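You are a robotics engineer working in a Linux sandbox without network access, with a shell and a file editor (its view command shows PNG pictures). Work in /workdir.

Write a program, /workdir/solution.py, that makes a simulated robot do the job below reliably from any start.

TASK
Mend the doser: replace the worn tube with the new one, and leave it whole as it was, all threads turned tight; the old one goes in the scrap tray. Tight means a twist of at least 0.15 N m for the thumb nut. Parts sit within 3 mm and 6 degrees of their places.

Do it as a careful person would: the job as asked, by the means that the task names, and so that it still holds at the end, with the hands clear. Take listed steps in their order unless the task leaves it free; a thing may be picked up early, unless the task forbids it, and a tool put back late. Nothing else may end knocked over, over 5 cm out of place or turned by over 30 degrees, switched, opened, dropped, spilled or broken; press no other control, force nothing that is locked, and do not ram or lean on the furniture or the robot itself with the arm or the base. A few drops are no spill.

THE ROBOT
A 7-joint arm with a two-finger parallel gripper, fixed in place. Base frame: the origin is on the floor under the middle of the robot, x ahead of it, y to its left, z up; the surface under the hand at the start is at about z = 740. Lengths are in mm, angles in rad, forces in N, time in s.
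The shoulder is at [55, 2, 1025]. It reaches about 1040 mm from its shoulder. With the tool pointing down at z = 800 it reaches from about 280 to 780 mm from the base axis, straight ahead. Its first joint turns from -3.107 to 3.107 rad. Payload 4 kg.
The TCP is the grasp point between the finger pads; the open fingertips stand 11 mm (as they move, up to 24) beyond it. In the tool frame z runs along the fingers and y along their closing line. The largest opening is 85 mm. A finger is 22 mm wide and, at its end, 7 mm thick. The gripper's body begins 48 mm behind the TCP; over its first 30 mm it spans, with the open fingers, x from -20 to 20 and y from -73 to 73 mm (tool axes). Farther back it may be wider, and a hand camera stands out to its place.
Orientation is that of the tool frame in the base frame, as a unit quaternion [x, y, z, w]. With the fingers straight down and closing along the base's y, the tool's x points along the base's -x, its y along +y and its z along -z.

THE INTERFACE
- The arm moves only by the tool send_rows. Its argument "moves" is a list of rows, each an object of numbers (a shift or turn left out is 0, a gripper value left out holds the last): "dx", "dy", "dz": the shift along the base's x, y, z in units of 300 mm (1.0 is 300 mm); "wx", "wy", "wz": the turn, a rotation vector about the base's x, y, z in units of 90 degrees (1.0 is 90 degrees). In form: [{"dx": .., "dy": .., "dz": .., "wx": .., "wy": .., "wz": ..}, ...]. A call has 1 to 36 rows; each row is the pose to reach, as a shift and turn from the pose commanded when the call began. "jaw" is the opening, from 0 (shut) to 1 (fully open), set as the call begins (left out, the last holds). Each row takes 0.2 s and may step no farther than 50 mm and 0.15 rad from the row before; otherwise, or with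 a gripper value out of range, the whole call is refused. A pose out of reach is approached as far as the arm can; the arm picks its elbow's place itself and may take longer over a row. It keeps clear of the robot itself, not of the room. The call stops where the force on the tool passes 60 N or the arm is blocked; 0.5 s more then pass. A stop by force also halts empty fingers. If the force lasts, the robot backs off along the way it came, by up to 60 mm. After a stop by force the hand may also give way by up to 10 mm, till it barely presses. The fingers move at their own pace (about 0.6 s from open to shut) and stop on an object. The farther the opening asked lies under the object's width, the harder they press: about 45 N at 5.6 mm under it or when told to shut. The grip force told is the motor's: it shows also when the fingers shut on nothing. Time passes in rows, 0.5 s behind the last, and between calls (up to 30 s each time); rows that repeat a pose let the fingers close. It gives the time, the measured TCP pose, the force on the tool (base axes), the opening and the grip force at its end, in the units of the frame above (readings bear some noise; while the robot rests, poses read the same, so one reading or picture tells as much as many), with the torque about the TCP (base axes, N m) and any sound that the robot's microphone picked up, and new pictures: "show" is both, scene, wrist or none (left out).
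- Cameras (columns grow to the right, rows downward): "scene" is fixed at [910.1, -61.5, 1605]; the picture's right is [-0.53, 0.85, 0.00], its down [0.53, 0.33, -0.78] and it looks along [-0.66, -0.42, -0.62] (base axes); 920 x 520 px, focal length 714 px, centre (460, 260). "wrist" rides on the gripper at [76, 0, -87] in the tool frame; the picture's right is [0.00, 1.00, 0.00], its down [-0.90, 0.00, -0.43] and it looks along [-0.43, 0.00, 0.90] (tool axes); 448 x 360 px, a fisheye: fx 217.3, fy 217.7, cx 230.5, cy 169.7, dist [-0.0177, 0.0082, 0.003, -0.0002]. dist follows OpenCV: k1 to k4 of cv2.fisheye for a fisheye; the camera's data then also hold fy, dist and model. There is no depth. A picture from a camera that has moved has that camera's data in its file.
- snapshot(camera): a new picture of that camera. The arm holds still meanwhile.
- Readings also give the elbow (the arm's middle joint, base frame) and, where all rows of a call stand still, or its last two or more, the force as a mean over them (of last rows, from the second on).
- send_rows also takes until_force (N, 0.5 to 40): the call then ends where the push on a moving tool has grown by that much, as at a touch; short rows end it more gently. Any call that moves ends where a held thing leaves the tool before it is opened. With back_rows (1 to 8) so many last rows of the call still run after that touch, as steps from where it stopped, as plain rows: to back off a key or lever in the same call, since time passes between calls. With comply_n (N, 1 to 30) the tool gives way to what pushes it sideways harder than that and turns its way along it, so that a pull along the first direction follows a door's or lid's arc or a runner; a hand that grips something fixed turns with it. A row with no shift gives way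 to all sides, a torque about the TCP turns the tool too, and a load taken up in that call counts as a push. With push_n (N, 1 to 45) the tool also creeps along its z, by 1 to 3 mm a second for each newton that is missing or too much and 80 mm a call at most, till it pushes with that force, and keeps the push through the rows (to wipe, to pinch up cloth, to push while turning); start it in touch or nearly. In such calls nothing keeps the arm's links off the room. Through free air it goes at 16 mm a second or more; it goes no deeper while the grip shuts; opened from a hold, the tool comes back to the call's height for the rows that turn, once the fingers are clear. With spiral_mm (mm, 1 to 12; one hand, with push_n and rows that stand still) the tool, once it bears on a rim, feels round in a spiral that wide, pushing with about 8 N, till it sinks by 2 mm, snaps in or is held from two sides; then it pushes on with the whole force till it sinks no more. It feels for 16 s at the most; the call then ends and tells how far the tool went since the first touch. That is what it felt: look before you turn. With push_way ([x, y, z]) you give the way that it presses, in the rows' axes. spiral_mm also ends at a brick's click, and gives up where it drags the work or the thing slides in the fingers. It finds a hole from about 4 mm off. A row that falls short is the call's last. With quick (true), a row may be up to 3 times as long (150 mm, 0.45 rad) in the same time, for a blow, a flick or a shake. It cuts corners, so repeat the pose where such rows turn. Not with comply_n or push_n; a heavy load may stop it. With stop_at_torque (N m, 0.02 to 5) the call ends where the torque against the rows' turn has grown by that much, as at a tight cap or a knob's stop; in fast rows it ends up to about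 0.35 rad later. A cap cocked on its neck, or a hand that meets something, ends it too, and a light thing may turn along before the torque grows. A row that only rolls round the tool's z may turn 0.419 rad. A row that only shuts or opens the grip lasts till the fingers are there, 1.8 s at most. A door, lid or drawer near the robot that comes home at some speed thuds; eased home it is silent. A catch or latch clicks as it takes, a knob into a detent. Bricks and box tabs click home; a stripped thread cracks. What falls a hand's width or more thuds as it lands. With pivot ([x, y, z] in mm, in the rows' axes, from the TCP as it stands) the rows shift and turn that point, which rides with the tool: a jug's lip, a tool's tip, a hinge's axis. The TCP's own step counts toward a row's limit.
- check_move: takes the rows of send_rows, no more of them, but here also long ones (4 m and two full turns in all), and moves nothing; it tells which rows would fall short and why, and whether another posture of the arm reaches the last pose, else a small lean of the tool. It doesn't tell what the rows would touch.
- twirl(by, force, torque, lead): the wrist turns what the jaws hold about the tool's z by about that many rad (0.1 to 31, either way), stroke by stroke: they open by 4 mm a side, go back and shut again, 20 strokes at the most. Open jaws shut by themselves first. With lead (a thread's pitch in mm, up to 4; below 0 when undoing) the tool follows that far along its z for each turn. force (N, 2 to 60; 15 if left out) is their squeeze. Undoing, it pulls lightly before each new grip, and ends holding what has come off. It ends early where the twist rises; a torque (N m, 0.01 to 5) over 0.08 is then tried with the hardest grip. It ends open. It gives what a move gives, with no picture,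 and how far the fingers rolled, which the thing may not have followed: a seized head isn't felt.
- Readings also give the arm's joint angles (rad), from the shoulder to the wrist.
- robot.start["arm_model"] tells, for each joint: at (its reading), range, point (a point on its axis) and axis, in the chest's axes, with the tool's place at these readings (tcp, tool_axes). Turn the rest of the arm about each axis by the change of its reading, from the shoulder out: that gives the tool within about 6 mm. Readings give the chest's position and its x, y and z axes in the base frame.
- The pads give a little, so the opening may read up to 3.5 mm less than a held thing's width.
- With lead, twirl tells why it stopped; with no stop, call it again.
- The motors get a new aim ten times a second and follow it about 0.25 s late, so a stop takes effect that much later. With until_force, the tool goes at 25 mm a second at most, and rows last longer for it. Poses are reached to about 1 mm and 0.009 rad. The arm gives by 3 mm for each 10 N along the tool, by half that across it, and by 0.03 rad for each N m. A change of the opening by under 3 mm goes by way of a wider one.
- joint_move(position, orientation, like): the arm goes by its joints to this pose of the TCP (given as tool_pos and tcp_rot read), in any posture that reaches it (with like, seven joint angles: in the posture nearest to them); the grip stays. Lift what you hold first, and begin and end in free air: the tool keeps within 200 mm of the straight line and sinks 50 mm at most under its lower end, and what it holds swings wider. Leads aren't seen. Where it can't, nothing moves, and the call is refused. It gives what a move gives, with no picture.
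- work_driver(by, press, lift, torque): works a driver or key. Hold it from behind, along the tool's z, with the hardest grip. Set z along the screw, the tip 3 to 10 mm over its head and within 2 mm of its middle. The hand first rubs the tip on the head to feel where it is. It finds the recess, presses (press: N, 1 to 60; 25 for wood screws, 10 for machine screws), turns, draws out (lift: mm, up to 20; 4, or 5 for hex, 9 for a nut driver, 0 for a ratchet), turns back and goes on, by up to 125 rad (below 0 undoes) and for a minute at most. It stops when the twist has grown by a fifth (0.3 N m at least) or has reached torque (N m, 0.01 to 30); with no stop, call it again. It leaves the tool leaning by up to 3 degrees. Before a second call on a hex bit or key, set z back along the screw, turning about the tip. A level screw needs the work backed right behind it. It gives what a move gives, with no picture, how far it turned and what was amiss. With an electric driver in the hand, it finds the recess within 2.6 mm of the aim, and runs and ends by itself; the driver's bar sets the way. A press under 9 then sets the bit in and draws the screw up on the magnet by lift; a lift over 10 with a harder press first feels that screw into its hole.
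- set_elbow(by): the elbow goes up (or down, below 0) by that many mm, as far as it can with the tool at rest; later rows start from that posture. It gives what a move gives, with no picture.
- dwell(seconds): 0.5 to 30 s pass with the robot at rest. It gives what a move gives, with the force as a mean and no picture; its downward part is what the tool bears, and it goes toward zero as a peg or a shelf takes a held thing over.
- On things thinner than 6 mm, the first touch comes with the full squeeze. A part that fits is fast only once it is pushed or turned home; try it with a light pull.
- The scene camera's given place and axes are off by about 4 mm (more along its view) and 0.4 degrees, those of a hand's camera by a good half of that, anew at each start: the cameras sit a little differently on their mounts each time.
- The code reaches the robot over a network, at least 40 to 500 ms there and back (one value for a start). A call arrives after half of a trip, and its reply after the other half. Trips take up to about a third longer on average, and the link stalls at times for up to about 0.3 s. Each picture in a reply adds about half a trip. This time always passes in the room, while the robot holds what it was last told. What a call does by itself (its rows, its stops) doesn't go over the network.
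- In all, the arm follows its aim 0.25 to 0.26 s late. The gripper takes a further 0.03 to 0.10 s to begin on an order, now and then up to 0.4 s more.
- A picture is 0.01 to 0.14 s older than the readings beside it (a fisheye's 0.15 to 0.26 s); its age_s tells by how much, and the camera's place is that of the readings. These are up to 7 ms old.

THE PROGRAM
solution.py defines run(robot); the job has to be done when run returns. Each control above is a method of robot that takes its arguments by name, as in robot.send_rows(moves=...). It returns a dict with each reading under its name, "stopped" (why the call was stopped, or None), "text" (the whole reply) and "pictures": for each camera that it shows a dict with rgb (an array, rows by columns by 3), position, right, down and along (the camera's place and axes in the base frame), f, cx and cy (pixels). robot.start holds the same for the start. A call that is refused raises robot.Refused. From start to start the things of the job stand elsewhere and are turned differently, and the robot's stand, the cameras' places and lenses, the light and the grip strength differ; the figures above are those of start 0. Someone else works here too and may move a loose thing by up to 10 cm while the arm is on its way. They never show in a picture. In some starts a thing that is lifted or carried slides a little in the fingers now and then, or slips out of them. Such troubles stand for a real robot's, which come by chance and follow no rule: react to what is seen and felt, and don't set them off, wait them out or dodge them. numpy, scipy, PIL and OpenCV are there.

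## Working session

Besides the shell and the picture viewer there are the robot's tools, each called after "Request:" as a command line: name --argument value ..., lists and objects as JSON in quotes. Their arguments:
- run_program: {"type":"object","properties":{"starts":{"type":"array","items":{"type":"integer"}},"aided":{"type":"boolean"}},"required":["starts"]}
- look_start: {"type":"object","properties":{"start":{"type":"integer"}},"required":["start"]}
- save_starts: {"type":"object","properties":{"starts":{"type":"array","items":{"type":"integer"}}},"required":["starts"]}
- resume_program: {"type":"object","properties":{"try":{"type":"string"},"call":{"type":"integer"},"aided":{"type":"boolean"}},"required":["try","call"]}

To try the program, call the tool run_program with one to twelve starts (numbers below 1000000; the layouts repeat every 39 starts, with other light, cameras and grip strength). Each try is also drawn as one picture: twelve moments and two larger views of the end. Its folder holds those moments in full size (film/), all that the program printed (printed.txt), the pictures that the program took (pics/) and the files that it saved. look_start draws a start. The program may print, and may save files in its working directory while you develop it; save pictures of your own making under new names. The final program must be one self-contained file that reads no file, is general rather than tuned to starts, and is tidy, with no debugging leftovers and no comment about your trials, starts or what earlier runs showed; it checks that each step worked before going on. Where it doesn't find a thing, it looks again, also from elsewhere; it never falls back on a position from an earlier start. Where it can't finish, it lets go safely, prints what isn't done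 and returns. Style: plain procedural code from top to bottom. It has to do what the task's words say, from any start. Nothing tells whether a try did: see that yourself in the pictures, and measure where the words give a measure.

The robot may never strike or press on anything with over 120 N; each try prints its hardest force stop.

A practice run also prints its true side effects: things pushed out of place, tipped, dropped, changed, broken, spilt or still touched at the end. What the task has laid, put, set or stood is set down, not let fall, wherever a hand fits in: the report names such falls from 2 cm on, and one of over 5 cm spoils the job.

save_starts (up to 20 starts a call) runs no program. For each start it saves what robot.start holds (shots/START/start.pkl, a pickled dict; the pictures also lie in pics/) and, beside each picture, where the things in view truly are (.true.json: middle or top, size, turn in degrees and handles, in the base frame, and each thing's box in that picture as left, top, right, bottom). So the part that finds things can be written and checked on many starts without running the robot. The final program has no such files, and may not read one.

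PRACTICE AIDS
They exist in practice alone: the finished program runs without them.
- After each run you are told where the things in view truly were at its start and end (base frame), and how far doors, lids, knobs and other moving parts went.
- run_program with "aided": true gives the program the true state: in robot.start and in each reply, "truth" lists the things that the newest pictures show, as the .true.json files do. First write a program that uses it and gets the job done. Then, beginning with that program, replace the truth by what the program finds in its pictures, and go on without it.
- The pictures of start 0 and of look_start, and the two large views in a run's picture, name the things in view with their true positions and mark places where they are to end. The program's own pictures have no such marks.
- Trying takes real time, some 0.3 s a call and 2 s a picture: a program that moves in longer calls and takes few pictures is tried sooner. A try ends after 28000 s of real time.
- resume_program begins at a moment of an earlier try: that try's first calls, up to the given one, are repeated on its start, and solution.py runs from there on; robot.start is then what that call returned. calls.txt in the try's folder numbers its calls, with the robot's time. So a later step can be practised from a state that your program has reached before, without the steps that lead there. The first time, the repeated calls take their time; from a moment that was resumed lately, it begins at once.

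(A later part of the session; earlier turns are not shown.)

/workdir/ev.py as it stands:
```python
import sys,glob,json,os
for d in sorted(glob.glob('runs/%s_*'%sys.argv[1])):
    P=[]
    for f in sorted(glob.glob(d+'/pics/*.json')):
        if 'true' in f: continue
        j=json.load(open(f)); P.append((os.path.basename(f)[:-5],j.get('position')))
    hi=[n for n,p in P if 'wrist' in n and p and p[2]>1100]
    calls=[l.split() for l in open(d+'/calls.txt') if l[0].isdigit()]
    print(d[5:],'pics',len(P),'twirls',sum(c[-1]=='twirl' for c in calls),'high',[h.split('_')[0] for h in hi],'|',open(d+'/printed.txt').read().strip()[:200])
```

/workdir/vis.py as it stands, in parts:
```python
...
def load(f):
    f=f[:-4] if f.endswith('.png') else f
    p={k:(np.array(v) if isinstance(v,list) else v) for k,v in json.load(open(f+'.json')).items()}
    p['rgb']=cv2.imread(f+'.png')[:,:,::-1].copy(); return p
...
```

View /workdir/v/a.png

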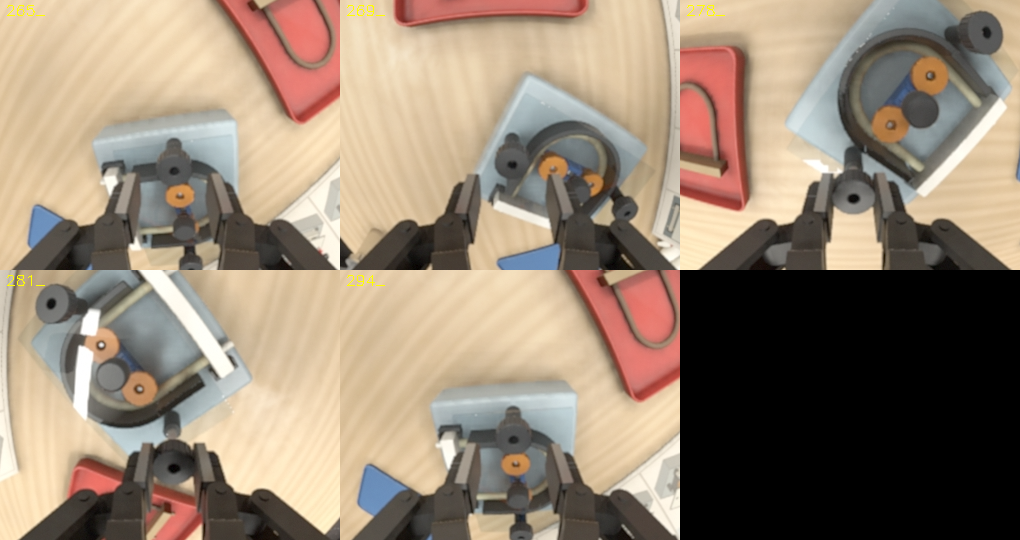

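Request:
run_program --starts '[745,782,856,896,922,970,595,643,672,728,763,794]'

```text
start 745: the program ran to its end; ended at 1262 s after 230 calls; force stops 0; side effects: none; picture: runs/035_start745/film.png
truly, at the start (base frame, mm): doser middle [112.0, -557.0, 784.0], turned 117.0 degrees; new tube middle [-141.0, -699.0, 754.0], turned -160.0 degrees; rotor middle [104.0, -561.0, 800.0], turned 117.0 degrees; pump cover middle [104.0, -561.0, 826.0], turned 117.0 degrees; roller middle [114.0, -580.0, 802.0], turned 117.0 degrees; roller middle [95.0, -543.0, 802.0], turned 117.0 degrees; thumb nut middle [131.0, -615.0, 827.0], turned 117.0 degrees; thumb nut middle [78.0, -508.0, 827.0], turned 117.0 degrees; worn tube middle [120.0, -554.0, 800.0], turned 117.0 degrees; scrap top [327.0, -768.0, 744.0], turned 171.0 degrees; pump barrel middle [0.0, -410.0, 791.0], turned -173.0 degrees; pump spring middle [-200.0, -450.0, 758.0], turned -168.0 degrees; blue spares tray middle [-143.0, -683.0, 744.0], turned 166.0 degrees
truly, at the end (base frame, mm): doser middle [112.0, -557.0, 784.0], turned 117.0 degrees; new tube middle [119.0, -554.0, 800.0], turned 117.0 degrees; rotor middle [104.0, -561.0, 800.0], turned 115.0 degrees; pump cover middle [104.0, -561.0, 826.0], turned 116.0 degrees; roller middle [112.0, -580.0, 802.0], turned 111.0 degrees; roller middle [95.0, -542.0, 802.0], turned 112.0 degrees; thumb nut middle [131.0, -615.0, 827.0], turned 133.0 degrees; thumb nut middle [77.0, -507.0, 827.0], turned 119.0 degrees; worn tube middle [322.0, -751.0, 754.0], turned 172.0 degrees; scrap top [327.0, -768.0, 744.0], turned 171.0 degrees; pump barrel middle [0.0, -410.0, 791.0], turned -173.0 degrees; scrap tray middle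 [327.0, -768.0, 752.0], turned 171.0 degrees; blue spares tray middle [-143.0, -683.0, 744.0], turned 166.0 degrees; doser leaflet middle [100.0, -1000.0, 873.0], turned -180.0 degrees

start 782: the program ran to its end; ended at 1205 s after 246 calls; force stops 0; side effects: none; picture: runs/035_start782/film.png
truly, at the start (base frame, mm): doser middle [165.0, -569.0, 784.0], turned -139.0 degrees; new tube middle [-121.0, -590.0, 754.0], turned 36.0 degrees; rotor middle [171.0, -575.0, 800.0], turned -139.0 degrees; pump cover middle [171.0, -575.0, 826.0], turned -139.0 degrees; roller middle [187.0, -562.0, 802.0], turned -139.0 degrees; roller middle [156.0, -589.0, 802.0], turned -139.0 degrees; thumb nut middle [217.0, -536.0, 827.0], turned -139.0 degrees; thumb nut middle [126.0, -615.0, 827.0], turned -139.0 degrees; worn tube middle [160.0, -562.0, 800.0], turned -139.0 degrees; scrap top [395.0, -612.0, 744.0], turned 179.0 degrees; pump barrel middle [50.0, -310.0, 791.0], turned -173.0 degrees; scrap tray middle [395.0, -612.0, 752.0], turned 179.0 degrees
truly, at the end (base frame, mm): doser middle [166.0, -569.0, 784.0], turned -139.0 degrees; new tube middle [161.0, -563.0, 800.0], turned -139.0 degrees; rotor middle [171.0, -576.0, 800.0], turned -140.0 degrees; pump cover middle [172.0, -576.0, 826.0], turned -139.0 degrees; roller middle [187.0, -563.0, 802.0], turned -139.0 degrees; roller middle [156.0, -589.0, 802.0], turned -140.0 degrees; thumb nut middle [217.0, -537.0, 827.0], turned -132.0 degrees; thumb nut middle [126.0, -615.0, 827.0], turned -147.0 degrees; worn tube middle [394.0, -613.0, 754.0], turned 180.0 degrees; scrap top [395.0, -612.0, 744.0], turned 179.0 degrees; scrap tray middle [395.0, -612.0, 752.0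], turned 179.0 degrees; pump barrel middle [50.0, -310.0, 791.0], turned -173.0 degrees; doser leaflet middle [166.0, -904.0, 873.0], turned 179.0 degrees; blue spares tray middle [-112.0, -583.0, 744.0], turned -153.0 degrees

start 856: the program ran to its end; ended at 1189 s after 250 calls; force stops 0; side effects: none; picture: runs/035_start856/film.png
truly, at the start (base frame, mm): doser middle [94.0, -590.0, 784.0], turned 164.0 degrees; new tube middle [13.0, -821.0, 750.0], turned 90.0 degrees; rotor middle [91.0, -599.0, 800.0], turned 164.0 degrees; pump cover middle [91.0, -599.0, 826.0], turned 164.0 degrees; roller middle [112.0, -605.0, 802.0], turned 164.0 degrees; roller middle [71.0, -593.0, 802.0], turned 164.0 degrees; thumb nut middle [149.0, -615.0, 827.0], turned 164.0 degrees; thumb nut middle [34.0, -582.0, 827.0], turned 164.0 degrees; worn tube middle [96.0, -582.0, 800.0], turned 164.0 degrees; scrap top [299.0, -771.0, 744.0], turned 177.0 degrees; pump barrel middle [-50.0, -460.0, 791.0], turned -173.0 degrees; pump spring middle [-250.0, -500.0, 758.0], turned -168.0 degrees; blue spares tray middle [-209.0, -724.0, 744.0], turned 167.0 degrees
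truly, at the end (base frame, mm): doser middle [94.0, -590.0, 784.0], turned 164.0 degrees; new tube middle [96.0, -583.0, 800.0], turned 163.0 degrees; rotor middle [92.0, -599.0, 800.0], turned 164.0 degrees; pump cover middle [92.0, -599.0, 826.0], turned 164.0 degrees; roller middle [111.0, -604.0, 802.0], turned 162.0 degrees; roller middle [71.0, -593.0, 802.0], turned 163.0 degrees; thumb nut middle [149.0, -616.0, 827.0], turned 160.0 degrees; thumb nut middle [34.0, -582.0, 827.0], turned 163.0 degrees; worn tube middle [290.0, -754.0, 754.0], turned 178.0 degrees; scrap top [299.0, -771.0, 744.0], turned 177.0 degrees; pump barrel middle [-50.0, -460.0, 791.0], turned -173.0 degrees; scrap tray middle [299.0, -771.0, 752.0], turned 177.0 degrees

start 896: the program ran to its end; ended at 1179 s after 246 calls; force stops 0; side effects: none; picture: runs/035_start896/film.png
truly, at the start (base frame, mm): doser middle [105.0, -454.0, 784.0], turned 173.0 degrees; new tube middle [-203.0, -736.0, 754.0], turned -178.0 degrees; rotor middle [104.0, -463.0, 800.0], turned 173.0 degrees; pump cover middle [104.0, -463.0, 826.0], turned 173.0 degrees; roller middle [124.0, -465.0, 802.0], turned 173.0 degrees; roller middle [83.0, -460.0, 802.0], turned 173.0 degrees; thumb nut middle [163.0, -470.0, 827.0], turned 173.0 degrees; thumb nut middle [44.0, -456.0, 827.0], turned 173.0 degrees; worn tube middle [106.0, -446.0, 800.0], turned 173.0 degrees; scrap top [282.0, -694.0, 744.0], turned 175.0 degrees
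truly, at the end (base frame, mm): doser middle [105.0, -454.0, 784.0], turned 173.0 degrees; new tube middle [105.0, -446.0, 800.0], turned 173.0 degrees; rotor middle [103.0, -462.0, 800.0], turned 174.0 degrees; pump cover middle [104.0, -463.0, 826.0], turned 173.0 degrees; roller middle [124.0, -465.0, 802.0], turned -174.0 degrees; roller middle [83.0, -460.0, 802.0], turned 175.0 degrees; thumb nut middle [163.0, -470.0, 827.0], turned 165.0 degrees; thumb nut middle [44.0, -456.0, 827.0], turned 177.0 degrees; worn tube middle [282.0, -693.0, 754.0], turned 176.0 degrees; scrap top [282.0, -694.0, 744.0], turned 175.0 degrees; pump barrel middle [-50.0, -360.0, 791.0], turned -173.0 degrees; scrap tray middle [282.0, -694.0, 752.0], turned 175.0 degrees

start 922: the program ran to its end; ended at 1228 s after 242 calls; force stops 0; side effects: none; picture: runs/035_start922/film.png
truly, at the start (base frame, mm): doser middle [107.0, -512.0, 784.0], turned -159.0 degrees; new tube middle [-104.0, -580.0, 757.0], turned -167.0 degrees; rotor middle [110.0, -521.0, 800.0], turned -159.0 degrees; pump cover middle [110.0, -521.0, 826.0], turned -159.0 degrees; roller middle [130.0, -513.0, 802.0], turned -159.0 degrees; roller middle [90.0, -528.0, 802.0], turned -159.0 degrees; thumb nut middle [166.0, -499.0, 827.0], turned -159.0 degrees; thumb nut middle [54.0, -542.0, 827.0], turned -159.0 degrees; worn tube middle [104.0, -505.0, 800.0], turned -159.0 degrees; scrap top [337.0, -583.0, 744.0], turned 176.0 degrees; pump spring middle [-200.0, -350.0, 758.0], turned -168.0 degrees; pump barrel middle [0.0, -310.0, 791.0], turned -173.0 degrees; blue spares tray middle [-130.0, -590.0, 744.0], turned 180.0 degrees
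truly, at the end (base frame, mm): doser middle [107.0, -513.0, 784.0], turned -159.0 degrees; new tube middle [103.0, -505.0, 800.0], turned -159.0 degrees; rotor middle [110.0, -521.0, 800.0], turned -157.0 degrees; pump cover middle [109.0, -521.0, 826.0], turned -159.0 degrees; roller middle [129.0, -513.0, 802.0], turned -161.0 degrees; roller middle [91.0, -529.0, 802.0], turned -157.0 degrees; thumb nut middle [166.0, -499.0, 827.0], turned -166.0 degrees; thumb nut middle [54.0, -543.0, 827.0], turned -156.0 degrees; worn tube middle [337.0, -584.0, 754.0], turned -3.0 degrees; scrap top [337.0, -583.0, 744.0], turned 176.0 degrees; scrap tray middle [337.0, -583.0, 752.0], turned 176.0 degrees; pump barrel middle [0.0, -310.0, 791.0], turned -173.0 degrees; blue spares tray middle [-130.0, -590.0, 744.0], turned 180.0 degrees

start 970: the program ran to its end; ended at 1364 s after 295 calls; force stops 0; side effects: none; picture: runs/035_start970/film.png
truly, at the start (base frame, mm): doser middle [-6.0, -559.0, 784.0], turned 174.0 degrees; new tube middle [-170.0, -443.0, 750.0], turned -6.0 degrees; rotor middle [-7.0, -568.0, 800.0], turned 174.0 degrees; pump cover middle [-7.0, -568.0, 826.0], turned 174.0 degrees; roller middle [14.0, -570.0, 802.0], turned 174.0 degrees; roller middle [-28.0, -566.0, 802.0], turned 174.0 degrees; thumb nut middle [53.0, -574.0, 827.0], turned 174.0 degrees; thumb nut middle [-67.0, -562.0, 827.0], turned 174.0 degrees; worn tube middle [-5.0, -551.0, 800.0], turned 174.0 degrees; scrap top [264.0, -579.0, 744.0], turned -179.0 degrees; pump barrel middle [-50.0, -310.0, 791.0], turned -173.0 degrees; scrap tray middle [264.0, -579.0, 752.0], turned -179.0 degrees
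truly, at the end (base frame, mm): doser middle [-7.0, -560.0, 784.0], turned 174.0 degrees; new tube middle [-6.0, -552.0, 800.0], turned 174.0 degrees; rotor middle [-8.0, -569.0, 800.0], turned 174.0 degrees; pump cover middle [-7.0, -568.0, 826.0], turned 174.0 degrees; roller middle [13.0, -571.0, 802.0], turned 176.0 degrees; roller middle [-28.0, -567.0, 802.0], turned 174.0 degrees; thumb nut middle [52.0, -575.0, 827.0], turned -179.0 degrees; thumb nut middle [-67.0, -563.0, 827.0], turned 168.0 degrees; worn tube middle [262.0, -577.0, 754.0], turned 1.0 degrees; scrap top [264.0, -579.0, 744.0], turned -179.0 degrees; scrap tray middle [264.0, -579.0, 752.0], turned -179.0 degrees; pump barrel middle [-50.0, -310.0, 791.0], turned -173.0 degrees; doser leaflet middle [70.0, -905.0, 873.0], turned 180.0 degrees; blue spares tray middle [-194.0, -657.0, 744.0], turned 169.0 degrees

start 595: the program ran to its end; ended at 1171 s after 231 calls; force stops 0; side effects: none; picture: runs/035_start595/film.png
truly, at the start (base frame, mm): doser middle [-6.0, -620.0, 784.0], turned 163.0 degrees; new tube middle [-252.0, -662.0, 754.0], turned 179.0 degrees; rotor middle [-9.0, -628.0, 800.0], turned 163.0 degrees; pump cover middle [-9.0, -628.0, 826.0], turned 163.0 degrees; roller middle [12.0, -634.0, 802.0], turned 163.0 degrees; roller middle [-29.0, -622.0, 802.0], turned 163.0 degrees; thumb nut middle [49.0, -646.0, 827.0], turned 163.0 degrees; thumb nut middle [-66.0, -611.0, 827.0], turned 163.0 degrees; worn tube middle [-4.0, -612.0, 800.0], turned 163.0 degrees; scrap top [190.0, -594.0, 744.0], turned 179.0 degrees; pump barrel middle [-100.0, -310.0, 791.0], turned -173.0 degrees; pump spring middle [-300.0, -350.0, 758.0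], turned -168.0 degrees
truly, at the end (base frame, mm): doser middle [-6.0, -620.0, 784.0], turned 163.0 degrees; new tube middle [-4.0, -613.0, 800.0], turned 163.0 degrees; rotor middle [-9.0, -629.0, 800.0], turned 164.0 degrees; pump cover middle [-9.0, -629.0, 826.0], turned 163.0 degrees; roller middle [10.0, -635.0, 802.0], turned 161.0 degrees; roller middle [-29.0, -623.0, 802.0], turned 158.0 degrees; thumb nut middle [48.0, -646.0, 827.0], turned 156.0 degrees; thumb nut middle [-67.0, -611.0, 827.0], turned 164.0 degrees; worn tube middle [189.0, -596.0, 754.0], turned -180.0 degrees; scrap top [190.0, -594.0, 744.0], turned 179.0 degrees; doser leaflet middle [7.0, -899.0, 873.0], turned -179.0 degrees; scrap tray middle [190.0, -594.0, 752.0], turned 179.0 degrees; blue spares tray middle [-252.0, -661.0, 744.0], turned 179.0 degrees; pump barrel middle [-100.0, -310.0, 791.0], turned -173.0 degrees

start 643: the program ran to its end; ended at 1195 s after 234 calls; force stops 0; side effects: none; picture: runs/035_start643/film.png
truly, at the start (base frame, mm): doser middle [95.0, -539.0, 784.0], turned 148.0 degrees; new tube middle [-126.0, -596.0, 754.0], turned 160.0 degrees; rotor middle [91.0, -547.0, 800.0], turned 148.0 degrees; pump cover middle [91.0, -547.0, 826.0], turned 148.0 degrees; roller middle [108.0, -558.0, 802.0], turned 148.0 degrees; roller middle [73.0, -535.0, 802.0], turned 148.0 degrees; thumb nut middle [141.0, -579.0, 827.0], turned 148.0 degrees; thumb nut middle [40.0, -515.0, 827.0], turned 148.0 degrees; worn tube middle [100.0, -532.0, 800.0], turned 148.0 degrees; scrap top [334.0, -672.0, 744.0], turned -171.0 degrees; scrap tray middle [334.0, -672.0, 752.0], turned -171.0 degrees; pump barrel middle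 [0.0, -310.0, 791.0], turned -173.0 degrees
truly, at the end (base frame, mm): doser middle [95.0, -539.0, 784.0], turned 149.0 degrees; new tube middle [99.0, -533.0, 800.0], turned 149.0 degrees; rotor middle [90.0, -547.0, 800.0], turned 148.0 degrees; pump cover middle [91.0, -548.0, 826.0], turned 148.0 degrees; roller middle [107.0, -558.0, 802.0], turned 148.0 degrees; roller middle [73.0, -536.0, 802.0], turned 148.0 degrees; thumb nut middle [142.0, -578.0, 827.0], turned 156.0 degrees; thumb nut middle [39.0, -516.0, 827.0], turned 147.0 degrees; worn tube middle [336.0, -673.0, 754.0], turned -171.0 degrees; scrap top [334.0, -672.0, 744.0], turned -171.0 degrees; scrap tray middle [334.0, -672.0, 752.0], turned -171.0 degrees; doser leaflet middle [147.0, -903.0, 873.0], turned -179.0 degrees; pump barrel middle [0.0, -310.0, 791.0], turned -173.0 degrees; blue spares tray middle [-126.0, -595.0, 744.0], turned 160.0 degrees

start 672: the program ran to its end; ended at 1282 s after 308 calls; force stops 0; side effects: none; picture: runs/035_start672/film.png
truly, at the start (base frame, mm): doser middle [447.0, -514.0, 784.0], turned -103.0 degrees; new tube middle [269.0, -673.0, 756.0], turned -179.0 degrees; rotor middle [456.0, -516.0, 800.0], turned -103.0 degrees; pump cover middle [456.0, -516.0, 826.0], turned -103.0 degrees; roller middle [460.0, -495.0, 802.0], turned -103.0 degrees; roller middle [451.0, -536.0, 802.0], turned -103.0 degrees; thumb nut middle [469.0, -457.0, 827.0], turned -103.0 degrees; thumb nut middle [442.0, -574.0, 827.0], turned -103.0 degrees; worn tube middle [439.0, -512.0, 800.0], turned -103.0 degrees; scrap top [630.0, -380.0, 744.0], turned -121.0 degrees
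truly, at the end (base frame, mm): doser middle [447.0, -514.0, 784.0], turned -104.0 degrees; new tube middle [439.0, -513.0, 800.0], turned -104.0 degrees; rotor middle [455.0, -517.0, 800.0], turned -103.0 degrees; pump cover middle [455.0, -516.0, 826.0], turned -104.0 degrees; roller middle [460.0, -497.0, 802.0], turned -94.0 degrees; roller middle [451.0, -537.0, 802.0], turned -103.0 degrees; thumb nut middle [470.0, -458.0, 827.0], turned -106.0 degrees; thumb nut middle [441.0, -575.0, 827.0], turned -118.0 degrees; worn tube middle [630.0, -383.0, 754.0], turned -120.0 degrees; scrap top [630.0, -380.0, 744.0], turned -121.0 degrees; scrap tray middle [630.0, -380.0, 752.0], turned -121.0 degrees; doser leaflet middle [646.0, -709.0, 873.0], turned -135.0 degrees; pump barrel middle [148.0, -361.0, 791.0], turned -128.0 degrees; blue spares tray middle [242.0, -652.0, 744.0], turned -127.0 degrees

start 728: the program ran to its end; ended at 1210 s after 241 calls; force stops 0; side effects: none; picture: runs/035_start728/film.png
truly, at the start (base frame, mm): doser middle [86.0, -563.0, 784.0], turned 161.0 degrees; new tube middle [-141.0, -677.0, 754.0], turned -155.0 degrees; rotor middle [83.0, -572.0, 800.0], turned 161.0 degrees; pump cover middle [83.0, -572.0, 826.0], turned 161.0 degrees; roller middle [103.0, -578.0, 802.0], turned 161.0 degrees; roller middle [63.0, -565.0, 802.0], turned 161.0 degrees; thumb nut middle [139.0, -591.0, 827.0], turned 161.0 degrees; thumb nut middle [26.0, -552.0, 827.0], turned 161.0 degrees; worn tube middle [88.0, -555.0, 800.0], turned 161.0 degrees; scrap top [341.0, -670.0, 744.0], turned -179.0 degrees; pump barrel middle [0.0, -360.0, 791.0], turned -173.0 degrees; pump spring middle [-200.0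, -400.0, 758.0], turned -168.0 degrees; blue spares tray middle [-141.0, -676.0, 744.0], turned -155.0 degrees; scrap tray middle [341.0, -670.0, 752.0], turned -179.0 degrees
truly, at the end (base frame, mm): doser middle [86.0, -564.0, 784.0], turned 161.0 degrees; new tube middle [88.0, -556.0, 800.0], turned 161.0 degrees; rotor middle [82.0, -572.0, 800.0], turned 161.0 degrees; pump cover middle [82.0, -572.0, 826.0], turned 161.0 degrees; roller middle [102.0, -579.0, 802.0], turned -108.0 degrees; roller middle [63.0, -566.0, 802.0], turned 160.0 degrees; thumb nut middle [140.0, -592.0, 827.0], turned -23.0 degrees; thumb nut middle [26.0, -553.0, 827.0], turned 149.0 degrees; worn tube middle [342.0, -671.0, 754.0], turned -180.0 degrees; scrap top [341.0, -670.0, 744.0], turned -179.0 degrees; scrap tray middle [341.0, -670.0, 752.0], turned -179.0 degrees; pump barrel middle [0.0, -360.0, 791.0], turned -173.0 degrees; doser leaflet middle [100.0, -950.0, 873.0], turned -180.0 degrees; blue spares tray middle [-141.0, -676.0, 744.0], turned -155.0 degrees

start 763: the program ran to its end; ended at 1290 s after 261 calls; force stops 0; side effects: none; picture: runs/035_start763/film.png
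truly, at the start (base frame, mm): doser middle [488.0, 491.0, 784.0], turned 114.0 degrees; new tube middle [343.0, 645.0, 754.0], turned -79.0 degrees; rotor middle [480.0, 487.0, 800.0], turned 114.0 degrees; pump cover middle [480.0, 487.0, 826.0], turned 114.0 degrees; roller middle [488.0, 468.0, 802.0], turned 114.0 degrees; roller middle [471.0, 506.0, 802.0], turned 114.0 degrees; thumb nut middle [504.0, 432.0, 827.0], turned 114.0 degrees; thumb nut middle [455.0, 542.0, 827.0], turned 114.0 degrees; worn tube middle [495.0, 494.0, 800.0], turned 114.0 degrees; scrap top [651.0, 314.0, 744.0], turned 136.0 degrees; doser leaflet middle [283.0, 283.0, 873.0], turned 135.0 degrees; scrap tray middle [651.0, 314.0, 752.0], turned 136.0 degrees
truly, at the end (base frame, mm): doser middle [487.0, 490.0, 784.0], turned 114.0 degrees; new tube middle [495.0, 494.0, 800.0], turned 114.0 degrees; rotor middle [479.0, 486.0, 800.0], turned 112.0 degrees; pump cover middle [479.0, 487.0, 826.0], turned 114.0 degrees; roller middle [486.0, 467.0, 802.0], turned 120.0 degrees; roller middle [471.0, 506.0, 802.0], turned 111.0 degrees; thumb nut middle [503.0, 431.0, 827.0], turned 107.0 degrees; thumb nut middle [455.0, 541.0, 827.0], turned 112.0 degrees; worn tube middle [652.0, 314.0, 754.0], turned -45.0 degrees; scrap top [651.0, 314.0, 744.0], turned 136.0 degrees; doser leaflet middle [283.0, 283.0, 873.0], turned 135.0 degrees; scrap tray middle [651.0, 314.0, 752.0], turned 136.0 degrees; blue spares tray middle [355.0, 656.0, 744.0], turned 108.0 degrees; pump barrel middle [629.0, 771.0, 791.0], turned 142.0 degrees

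start 794: the program ran to its end; ended at 1183 s after 245 calls; force stops 0; side effects: none; picture: runs/035_start794/film.png
truly, at the start (base frame, mm): doser middle [670.0, -33.0, 784.0], turned -128.0 degrees; new tube middle [400.0, 115.0, 750.0], turned 6.0 degrees; rotor middle [677.0, -38.0, 800.0], turned -128.0 degrees; pump cover middle [677.0, -38.0, 826.0], turned -128.0 degrees; roller middle [690.0, -22.0, 802.0], turned -128.0 degrees; roller middle [664.0, -55.0, 802.0], turned -128.0 degrees; thumb nut middle [714.0, 9.0, 827.0], turned -128.0 degrees; thumb nut middle [640.0, -85.0, 827.0], turned -128.0 degrees; worn tube middle [664.0, -28.0, 800.0], turned -128.0 degrees; scrap top [651.0, 229.0, 744.0], turned -73.0 degrees; blue spares tray middle [616.0, -231.0, 744.0], turned -93.0 degrees; pump barrel middle [310.0, -100.0, 791.0], turned -83.0 degrees; pump spring middle [350.0, -300.0, 758.0], turned -78.0 degrees
truly, at the end (base frame, mm): doser middle [671.0, -33.0, 784.0], turned -128.0 degrees; new tube middle [664.0, -28.0, 800.0], turned -128.0 degrees; rotor middle [677.0, -38.0, 800.0], turned -128.0 degrees; pump cover middle [678.0, -38.0, 826.0], turned -129.0 degrees; roller middle [690.0, -22.0, 802.0], turned -129.0 degrees; roller middle [664.0, -54.0, 802.0], turned -129.0 degrees; thumb nut middle [715.0, 9.0, 827.0], turned -120.0 degrees; thumb nut middle [641.0, -85.0, 827.0], turned -129.0 degrees; worn tube middle [652.0, 229.0, 754.0], turned -72.0 degrees; scrap top [651.0, 229.0, 744.0], turned -73.0 degrees; doser leaflet middle [911.0, 6.0, 873.0], turned -89.0 degrees; scrap tray middle [651.0, 229.0, 752.0], turned -73.0 degrees; blue spares tray middle [616.0, -231.0, 744.0], turned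 -93.0 degrees
```

```bash
cd /workdir; python3 ev.py 035; cat > ny.py <<'E'
import glob,pickle,sys,numpy as np
for d in sorted(sum((glob.glob('runs/%s_*'%r) for r in sys.argv[1:]),[])):
    try: S=pickle.load(open(d+'/shots.pkl','rb'))
    except Exception: continue
    out=[]
    E=[x for x in S[-1]['truth'] if x['name']=='thumb nut']; D=[x for x in S[-1]['truth'] if x['name']=='doser']
    if not D or len(E)<2: continue
    for nm in ('first nut','second nut'):
        L=[s for s in S if s['st']['held']==nm and 'insert' in s['who']]
        if not L: continue
        s=L[-1]; N=min((x for x in s['truth'] if x['name']=='thumb nut'),key=lambda x:np.linalg.norm(x['centre']-s['p']))
        e=min(E,key=lambda x:np.linalg.norm(np.subtract(x['centre'],N['centre'])))
        w=lambda a:round((a+180)%360-180)
        out.append('set %4d end %4d'%(w(N['yaw']-D[0]['yaw']),w(e['yaw']-D[0]['yaw'])))
    print(d[5:],' | '.join(out))
E
python3 ny.py 018 020 021 030 032
```

```text
035_start595 pics 62 twirls 12 high ['000', '007', '010', '012'] | 
035_start643 pics 62 twirls 12 high ['000', '008', '011', '013'] | 
035_start672 pics 76 twirls 12 high ['000', '009', '012', '014', '155', '157', '160'] | 
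035_start728 pics 66 twirls 13 high ['008', '011', '013', '028', '030', '033'] | 
035_start745 pics 62 twirls 12 high ['000', '007', '010', '013'] | 
035_start763 pics 64 twirls 12 high ['007', '010', '012'] | 
035_start782 pics 70 twirls 12 high ['000', '007', '010', '012', '017', '020', '022', '037', '040', '042'] | 
035_start794 pics 66 twirls 12 high ['000', '008', '011', '013', '147', '149', '151'] | 
035_start856 pics 67 twirls 12 high ['000', '008', '011', '013'] | 
035_start896 pics 64 twirls 12 high ['000', '008', '011', '013'] | 
035_start922 pics 67 twirls 12 high ['000', '007', '010', '012', '027', '030', '032'] | 
035_start970 pics 78 twirls 12 high ['000', '008', '011', '013', '088', '090', '093', '099', '101', '103'] | 
018_start235 set  117 end  -70
018_start236 
018_start237 set   33 end    5
018_start241 set  164 end  164
018_start242 set  -67 end    2 | set   76 end  140
018_start244 set  -30 end   49
018_start247 set  108 end  -34 | set -177 end  154
020_start300 
020_start301 
020_start302 
020_start304 
020_start307 set   80 end   46 | set   33 end    7
020_start308 set   15 end  -14 | set   22 end   -6
020_start312 
020_start313 
021_start311 set   83 end   54 | set   20 end  -11
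021_start314 set   73 end   45 | set   33 end    6
021_start315 set   20 end  -11 | set  -80 end -103
021_start318 set  156 end  124 | set   68 end   46
021_start319 set  129 end   94 | set -100 end -125
021_start320 set  -74 end -111 | set   30 end    3
021_start321 
030_start394 set   33 end  -17 | set   65 end   37
030_start398 set   18 end  -14 | set   88 end   62
030_start402 set   18 end  -13 | set   25 end    3
030_start403 set   20 end   -8 | set   26 end   -4
030_start407 set   29 end  146 | set   26 end    2
030_start410 set -167 end  159 | set   25 end   -1
030_start413 set   37 end    8 | set   18 end  -10
030_start422 set   16 end  -13 | set   32 end    2
030_start423 set   15 end  -12 | set   25 end  -53
030_start428 set   33 end    5 | set   17 end   -8
030_start449 set   60 end   28 | set   21 end   -5
030_start462 set   27 end   -9 | set   26 end    1
032_start473 set   29 end   -8 | set   26 end   -2
032_start488 set   42 end   13 | set   21 end   -5
032_start501 set   17 end  -13 | set   25 end    1
032_start504 set   25 end   -5 | set   34 end    7
032_start527 set   42 end   14 | set   20 end   -4
032_start540 set   15 end  -13 | set   24 end    0
```

```bash
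cd /workdir && cat > evm.py <<'E'
import glob,os,cv2,numpy as np,sys
ev=[a.split(':') for a in sys.argv[1:]]
rows=[]
for d,n in ev:
    F=[f for f in sorted(glob.glob('runs/%s/pics/*_wrist.png'%d))]
    N=[int(os.path.basename(f)[:3]) for f in F]; i=N.index(int(n))
    row=[]
    for k in (i-3,i-2,i-1,i+3,i+4):
        im=cv2.resize(cv2.imread(F[k])[:300,40:410],(278,225)); cv2.putText(im,'%s %d'%(d[-3:],N[k]),(3,14),0,0.5,(0,255,255),1); row.append(im)
    rows.append(np.hstack(row))
cv2.imwrite('v/ev.png',np.vstack(rows))
E
python3 evm.py 033_start657:148 033_start781:148 033_start972:126 034_start787:164; cp v/ev.png v/ev1.png; python3 evm.py 034_start831:95 035_start672:155 035_start794:147 035_start970:88 035_start970:99; cp v/ev.png v/ev2.png
```

```text
(no output)
```

View /workdir/v/ev1.png

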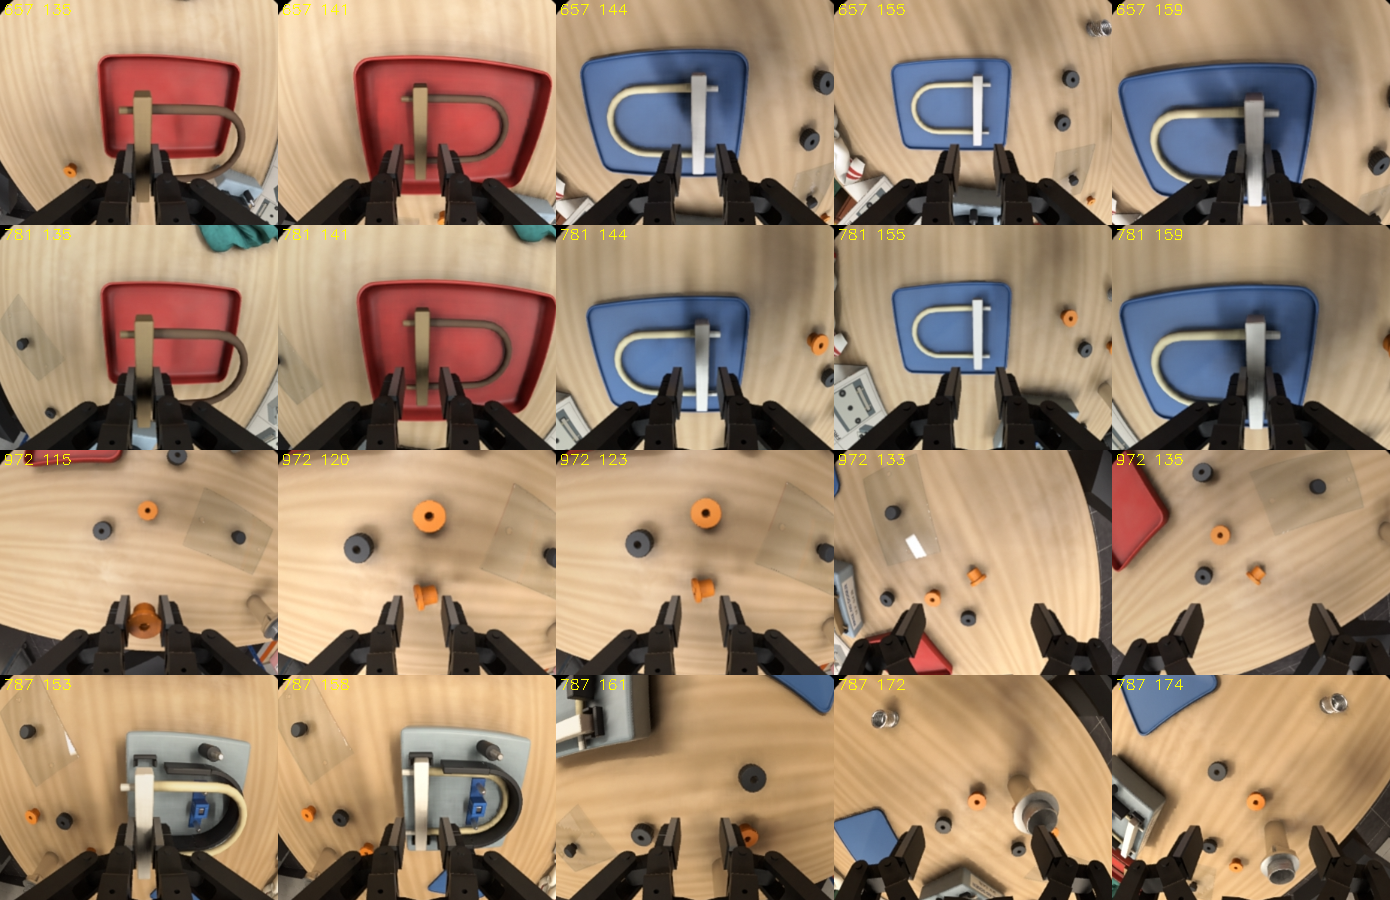

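View /workdir/v/ev2.png

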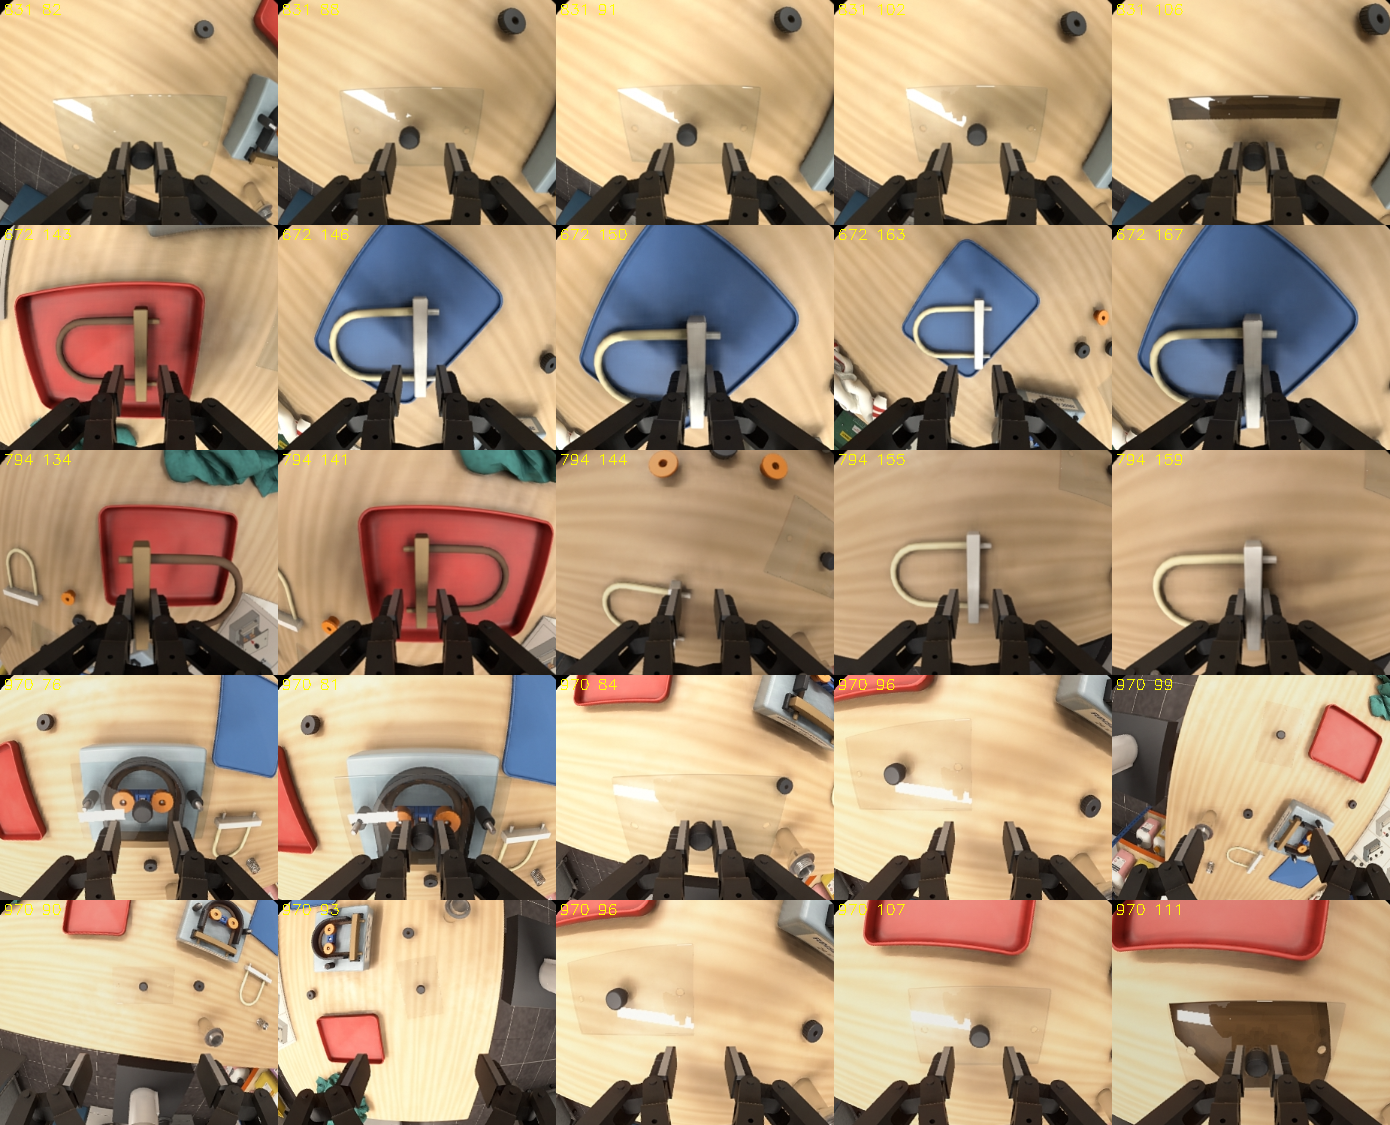

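```bash
cd /workdir; cmp solution.py final033.py && echo same; grep -n "#" solution.py | cut -c1-150; grep -n "open(\|pickle\|import \|print(" solution.py
```

```text
same
14:CARRY = TABLE + 110                # a foot or fingertip at this height clears all but the leaflet
15:LOOKOUT = TABLE + 300              # the hand at this height clears the leaflet too
16:TIGHT = 0.25                       # N m, safely over the twist that the task asks for
18:THREAD = 6.0                       # a nut that rests on its thread stands this far above its seat
19:NUT_STROKE = 1.8                   # the wrist starts this far from its middle for a stroke on a nut
20:WRIST_RANGE = 2.25                 # beyond this turn of the wrist the elbow swings out
21:SLACK = 12.0                       # nearer than this to its full stretch the arm strays from its aim
25:PADS = np.array([0.0, 0.0, 20.0])  # where the nearly shut fingers grip, in the tool frame
26:LEANS = (-0.66, 0.91)              # how far the hand can lean over the table: camera down, camera up
31:# ---------------------------------------------------------------- frames
97:# ---------------------------------------------------------------- shapes
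170:# A part's origin is the middle of its foot; the doser's is on the table under the rotor's shaft,
171:# with x through the studs and y towards the bend of the tube.
185:# Bounds on redness, yellowness and brightness, relative to the table's wood.
193:# For each kind of thing: its shape and some points of known colour. For the parts: the width that is gripped,
194:# the opening to approach with, the TCP's height over the foot, the depth of the seat, the tilt of one that lies
195:# on its side and the sideways shifts that free one that catches.
255:# ---------------------------------------------------------------- pictures
324:    # Where red is overexposed, only the yellowness tells orange from wood.
432:# ---------------------------------------------------------------- the arm
593:# ---------------------------------------------------------------- finding things
628:    # A single picture may be badly exposed, so it gets some slack.
807:            # Seen from above, an upright part has the fewest edges, so its share comes cheapest.
840:        # The clear plate barely shows against the doser, but its knob does.
888:# ---------------------------------------------------------------- room on the table
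986:# ---------------------------------------------------------------- handling parts
1011:    # Each way to take it: the tool's yaw, the place along the part's axis and a handicap.
1165:        # A roller that bears inward on its pin would take the rotor along.
1300:    # A roller's foot bears on the tube, so it always gets one shift towards the shaft.
1334:    # The first stroke presses, so that the thread takes before the fingers open.
1395:# ---------------------------------------------------------------- the job
6:import itertools
8:import cv2
9:import numpy as np
10:from scipy import ndimage
11:from scipy.spatial.transform import Rotation
590:            print("The arm keeps the posture that it started in.")
960:def footprint(name, pose):
969:    size = footprint(name, np.eye(4))[1]
971:    circles = [footprint(other, pose) for other, pose in state["poses"].items() if other != name]
973:        circles += [footprint("cover", level(kept)) for kept in free_spots("cover")[:1]]
1193:        state["taken"].append(footprint(name, pose))
1217:    return set_down(shifted(pose, spots[0] - on_table(footprint(name, pose)[0])))
1424:        print(f"While putting down: {trouble}.")
1445:        print(f"Stopped: {trouble}.")
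1446:        print("Not done:", ", ".join(f"{put.__name__} the {name}" for name, put in left) + ".")
```

Request:
run_program --starts '[850,866,925]'

```text
start 850: the program ran to its end; ended at 1244 s after 238 calls; force stops 0; side effects: none; picture: runs/036_start850/film.png
truly, at the start (base frame, mm): doser middle [381.0, -424.0, 784.0], turned -144.0 degrees; new tube middle [286.0, -620.0, 754.0], turned -75.0 degrees; rotor middle [386.0, -431.0, 800.0], turned -144.0 degrees; pump cover middle [386.0, -431.0, 826.0], turned -144.0 degrees; roller middle [403.0, -419.0, 802.0], turned -144.0 degrees; roller middle [369.0, -444.0, 802.0], turned -144.0 degrees; thumb nut middle [435.0, -396.0, 827.0], turned -144.0 degrees; thumb nut middle [338.0, -466.0, 827.0], turned -144.0 degrees; worn tube middle [376.0, -417.0, 800.0], turned -144.0 degrees; scrap top [626.0, -281.0, 744.0], turned -135.0 degrees; pump barrel middle [184.0, -325.0, 791.0], turned -128.0 degrees; pump spring middle [71.0, -495.0, 758.0], turned -123.0 degrees; blue spares tray middle [285.0, -628.0, 744.0], turned -147.0 degrees
truly, at the end (base frame, mm): doser middle [382.0, -424.0, 784.0], turned -144.0 degrees; new tube middle [377.0, -418.0, 800.0], turned -144.0 degrees; rotor middle [387.0, -432.0, 800.0], turned -146.0 degrees; pump cover middle [386.0, -431.0, 826.0], turned -144.0 degrees; roller middle [404.0, -420.0, 802.0], turned -155.0 degrees; roller middle [370.0, -443.0, 802.0], turned -146.0 degrees; thumb nut middle [435.0, -396.0, 827.0], turned -170.0 degrees; thumb nut middle [338.0, -467.0, 827.0], turned -155.0 degrees; worn tube middle [626.0, -282.0, 754.0], turned -135.0 degrees; scrap top [626.0, -281.0, 744.0], turned -135.0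 degrees; pump barrel middle [184.0, -325.0, 791.0], turned -128.0 degrees; scrap tray middle [626.0, -281.0, 752.0], turned -135.0 degrees; blue spares tray middle [285.0, -628.0, 744.0], turned -147.0 degrees; doser leaflet middle [687.0, -667.0, 873.0], turned -136.0 degrees

start 866: the program ran to its end; ended at 1253 s after 233 calls; force stops 0; side effects: none; picture: runs/036_start866/film.png
truly, at the start (base frame, mm): doser middle [317.0, -448.0, 784.0], turned -146.0 degrees; new tube middle [489.0, -591.0, 750.0], turned -51.0 degrees; rotor middle [322.0, -456.0, 800.0], turned -146.0 degrees; pump cover middle [322.0, -456.0, 826.0], turned -146.0 degrees; roller middle [339.0, -444.0, 802.0], turned -146.0 degrees; roller middle [305.0, -467.0, 802.0], turned -146.0 degrees; thumb nut middle [372.0, -422.0, 827.0], turned -146.0 degrees; thumb nut middle [272.0, -489.0, 827.0], turned -146.0 degrees; worn tube middle [312.0, -442.0, 800.0], turned -146.0 degrees; scrap top [542.0, -342.0, 744.0], turned -108.0 degrees; pump barrel middle [148.0, -361.0, 791.0], turned -128.0 degrees; pump spring middle [35.0, -530.0, 758.0], turned -123.0 degrees
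truly, at the end (base frame, mm): doser middle [317.0, -448.0, 784.0], turned -146.0 degrees; new tube middle [312.0, -442.0, 800.0], turned -147.0 degrees; rotor middle [322.0, -456.0, 800.0], turned -146.0 degrees; pump cover middle [323.0, -456.0, 826.0], turned -146.0 degrees; roller middle [339.0, -444.0, 802.0], turned -143.0 degrees; roller middle [305.0, -467.0, 802.0], turned -88.0 degrees; thumb nut middle [372.0, -422.0, 827.0], turned -159.0 degrees; thumb nut middle [272.0, -489.0, 827.0], turned -153.0 degrees; worn tube middle [543.0, -341.0, 754.0], turned -108.0 degrees; scrap top [542.0, -342.0, 744.0], turned -108.0 degrees; pump barrel middle [148.0, -361.0, 791.0], turned -128.0 degrees; scrap tray middle [542.0, -342.0, 752.0], turned -108.0 degrees; blue spares tray middle [245.0, -677.0, 744.0], turned -138.0 degrees; doser leaflet middle [636.0, -707.0, 873.0], turned -135.0 degrees

start 925: the program ran to its end; ended at 1288 s after 287 calls; force stops 0; side effects: none; picture: runs/036_start925/film.png
truly, at the start (base frame, mm): doser middle [101.0, -636.0, 784.0], turned 178.0 degrees; new tube middle [-57.0, -438.0, 750.0], turned 39.0 degrees; rotor middle [101.0, -645.0, 800.0], turned 178.0 degrees; pump cover middle [101.0, -645.0, 826.0], turned 178.0 degrees; roller middle [122.0, -646.0, 802.0], turned 178.0 degrees; roller middle [80.0, -645.0, 802.0], turned 178.0 degrees; thumb nut middle [161.0, -647.0, 827.0], turned 178.0 degrees; thumb nut middle [41.0, -643.0, 827.0], turned 178.0 degrees; worn tube middle [101.0, -628.0, 800.0], turned 178.0 degrees; scrap top [289.0, -645.0, 744.0], turned -169.0 degrees; pump barrel middle [-50.0, -310.0, 791.0], turned -173.0 degrees; pump spring middle [-250.0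, -350.0, 758.0], turned -168.0 degrees; blue spares tray middle [-204.0, -644.0, 744.0], turned 174.0 degrees
truly, at the end (base frame, mm): doser middle [101.0, -636.0, 784.0], turned 178.0 degrees; new tube middle [101.0, -628.0, 800.0], turned 178.0 degrees; rotor middle [100.0, -645.0, 800.0], turned 178.0 degrees; pump cover middle [100.0, -645.0, 826.0], turned 178.0 degrees; roller middle [121.0, -646.0, 802.0], turned 157.0 degrees; roller middle [79.0, -644.0, 802.0], turned 175.0 degrees; thumb nut middle [160.0, -647.0, 827.0], turned -179.0 degrees; thumb nut middle [40.0, -643.0, 827.0], turned 177.0 degrees; worn tube middle [289.0, -647.0, 754.0], turned -169.0 degrees; scrap top [289.0, -645.0, 744.0], turned -169.0 degrees; scrap tray middle [289.0, -645.0, 752.0], turned -169.0 degrees; doser leaflet middle [81.0, -908.0, 873.0], turned 180.0 degrees
```

```bash
cd /workdir && python3 ev.py 036; n=$(python3 ev.py 036 | grep 925 | python3 -c "
import sys,re
h=[int(x) for x in re.findall(r\"'(\d+)'\",sys.stdin.read())]
print(' '.join('036_start925:%d'%x for x,p in zip(h[1:],h) if x>45 and x-p>5))"); echo $n; python3 evm.py $n
```

```text
036_start850 pics 63 twirls 12 high ['000', '007', '010', '012'] | 
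036_start866 pics 62 twirls 12 high ['000', '008', '011', '013'] | 
036_start925 pics 78 twirls 12 high ['007', '010', '012', '171', '173', '175', '247', '249', '251'] | 
036_start925:171 036_start925:247
```

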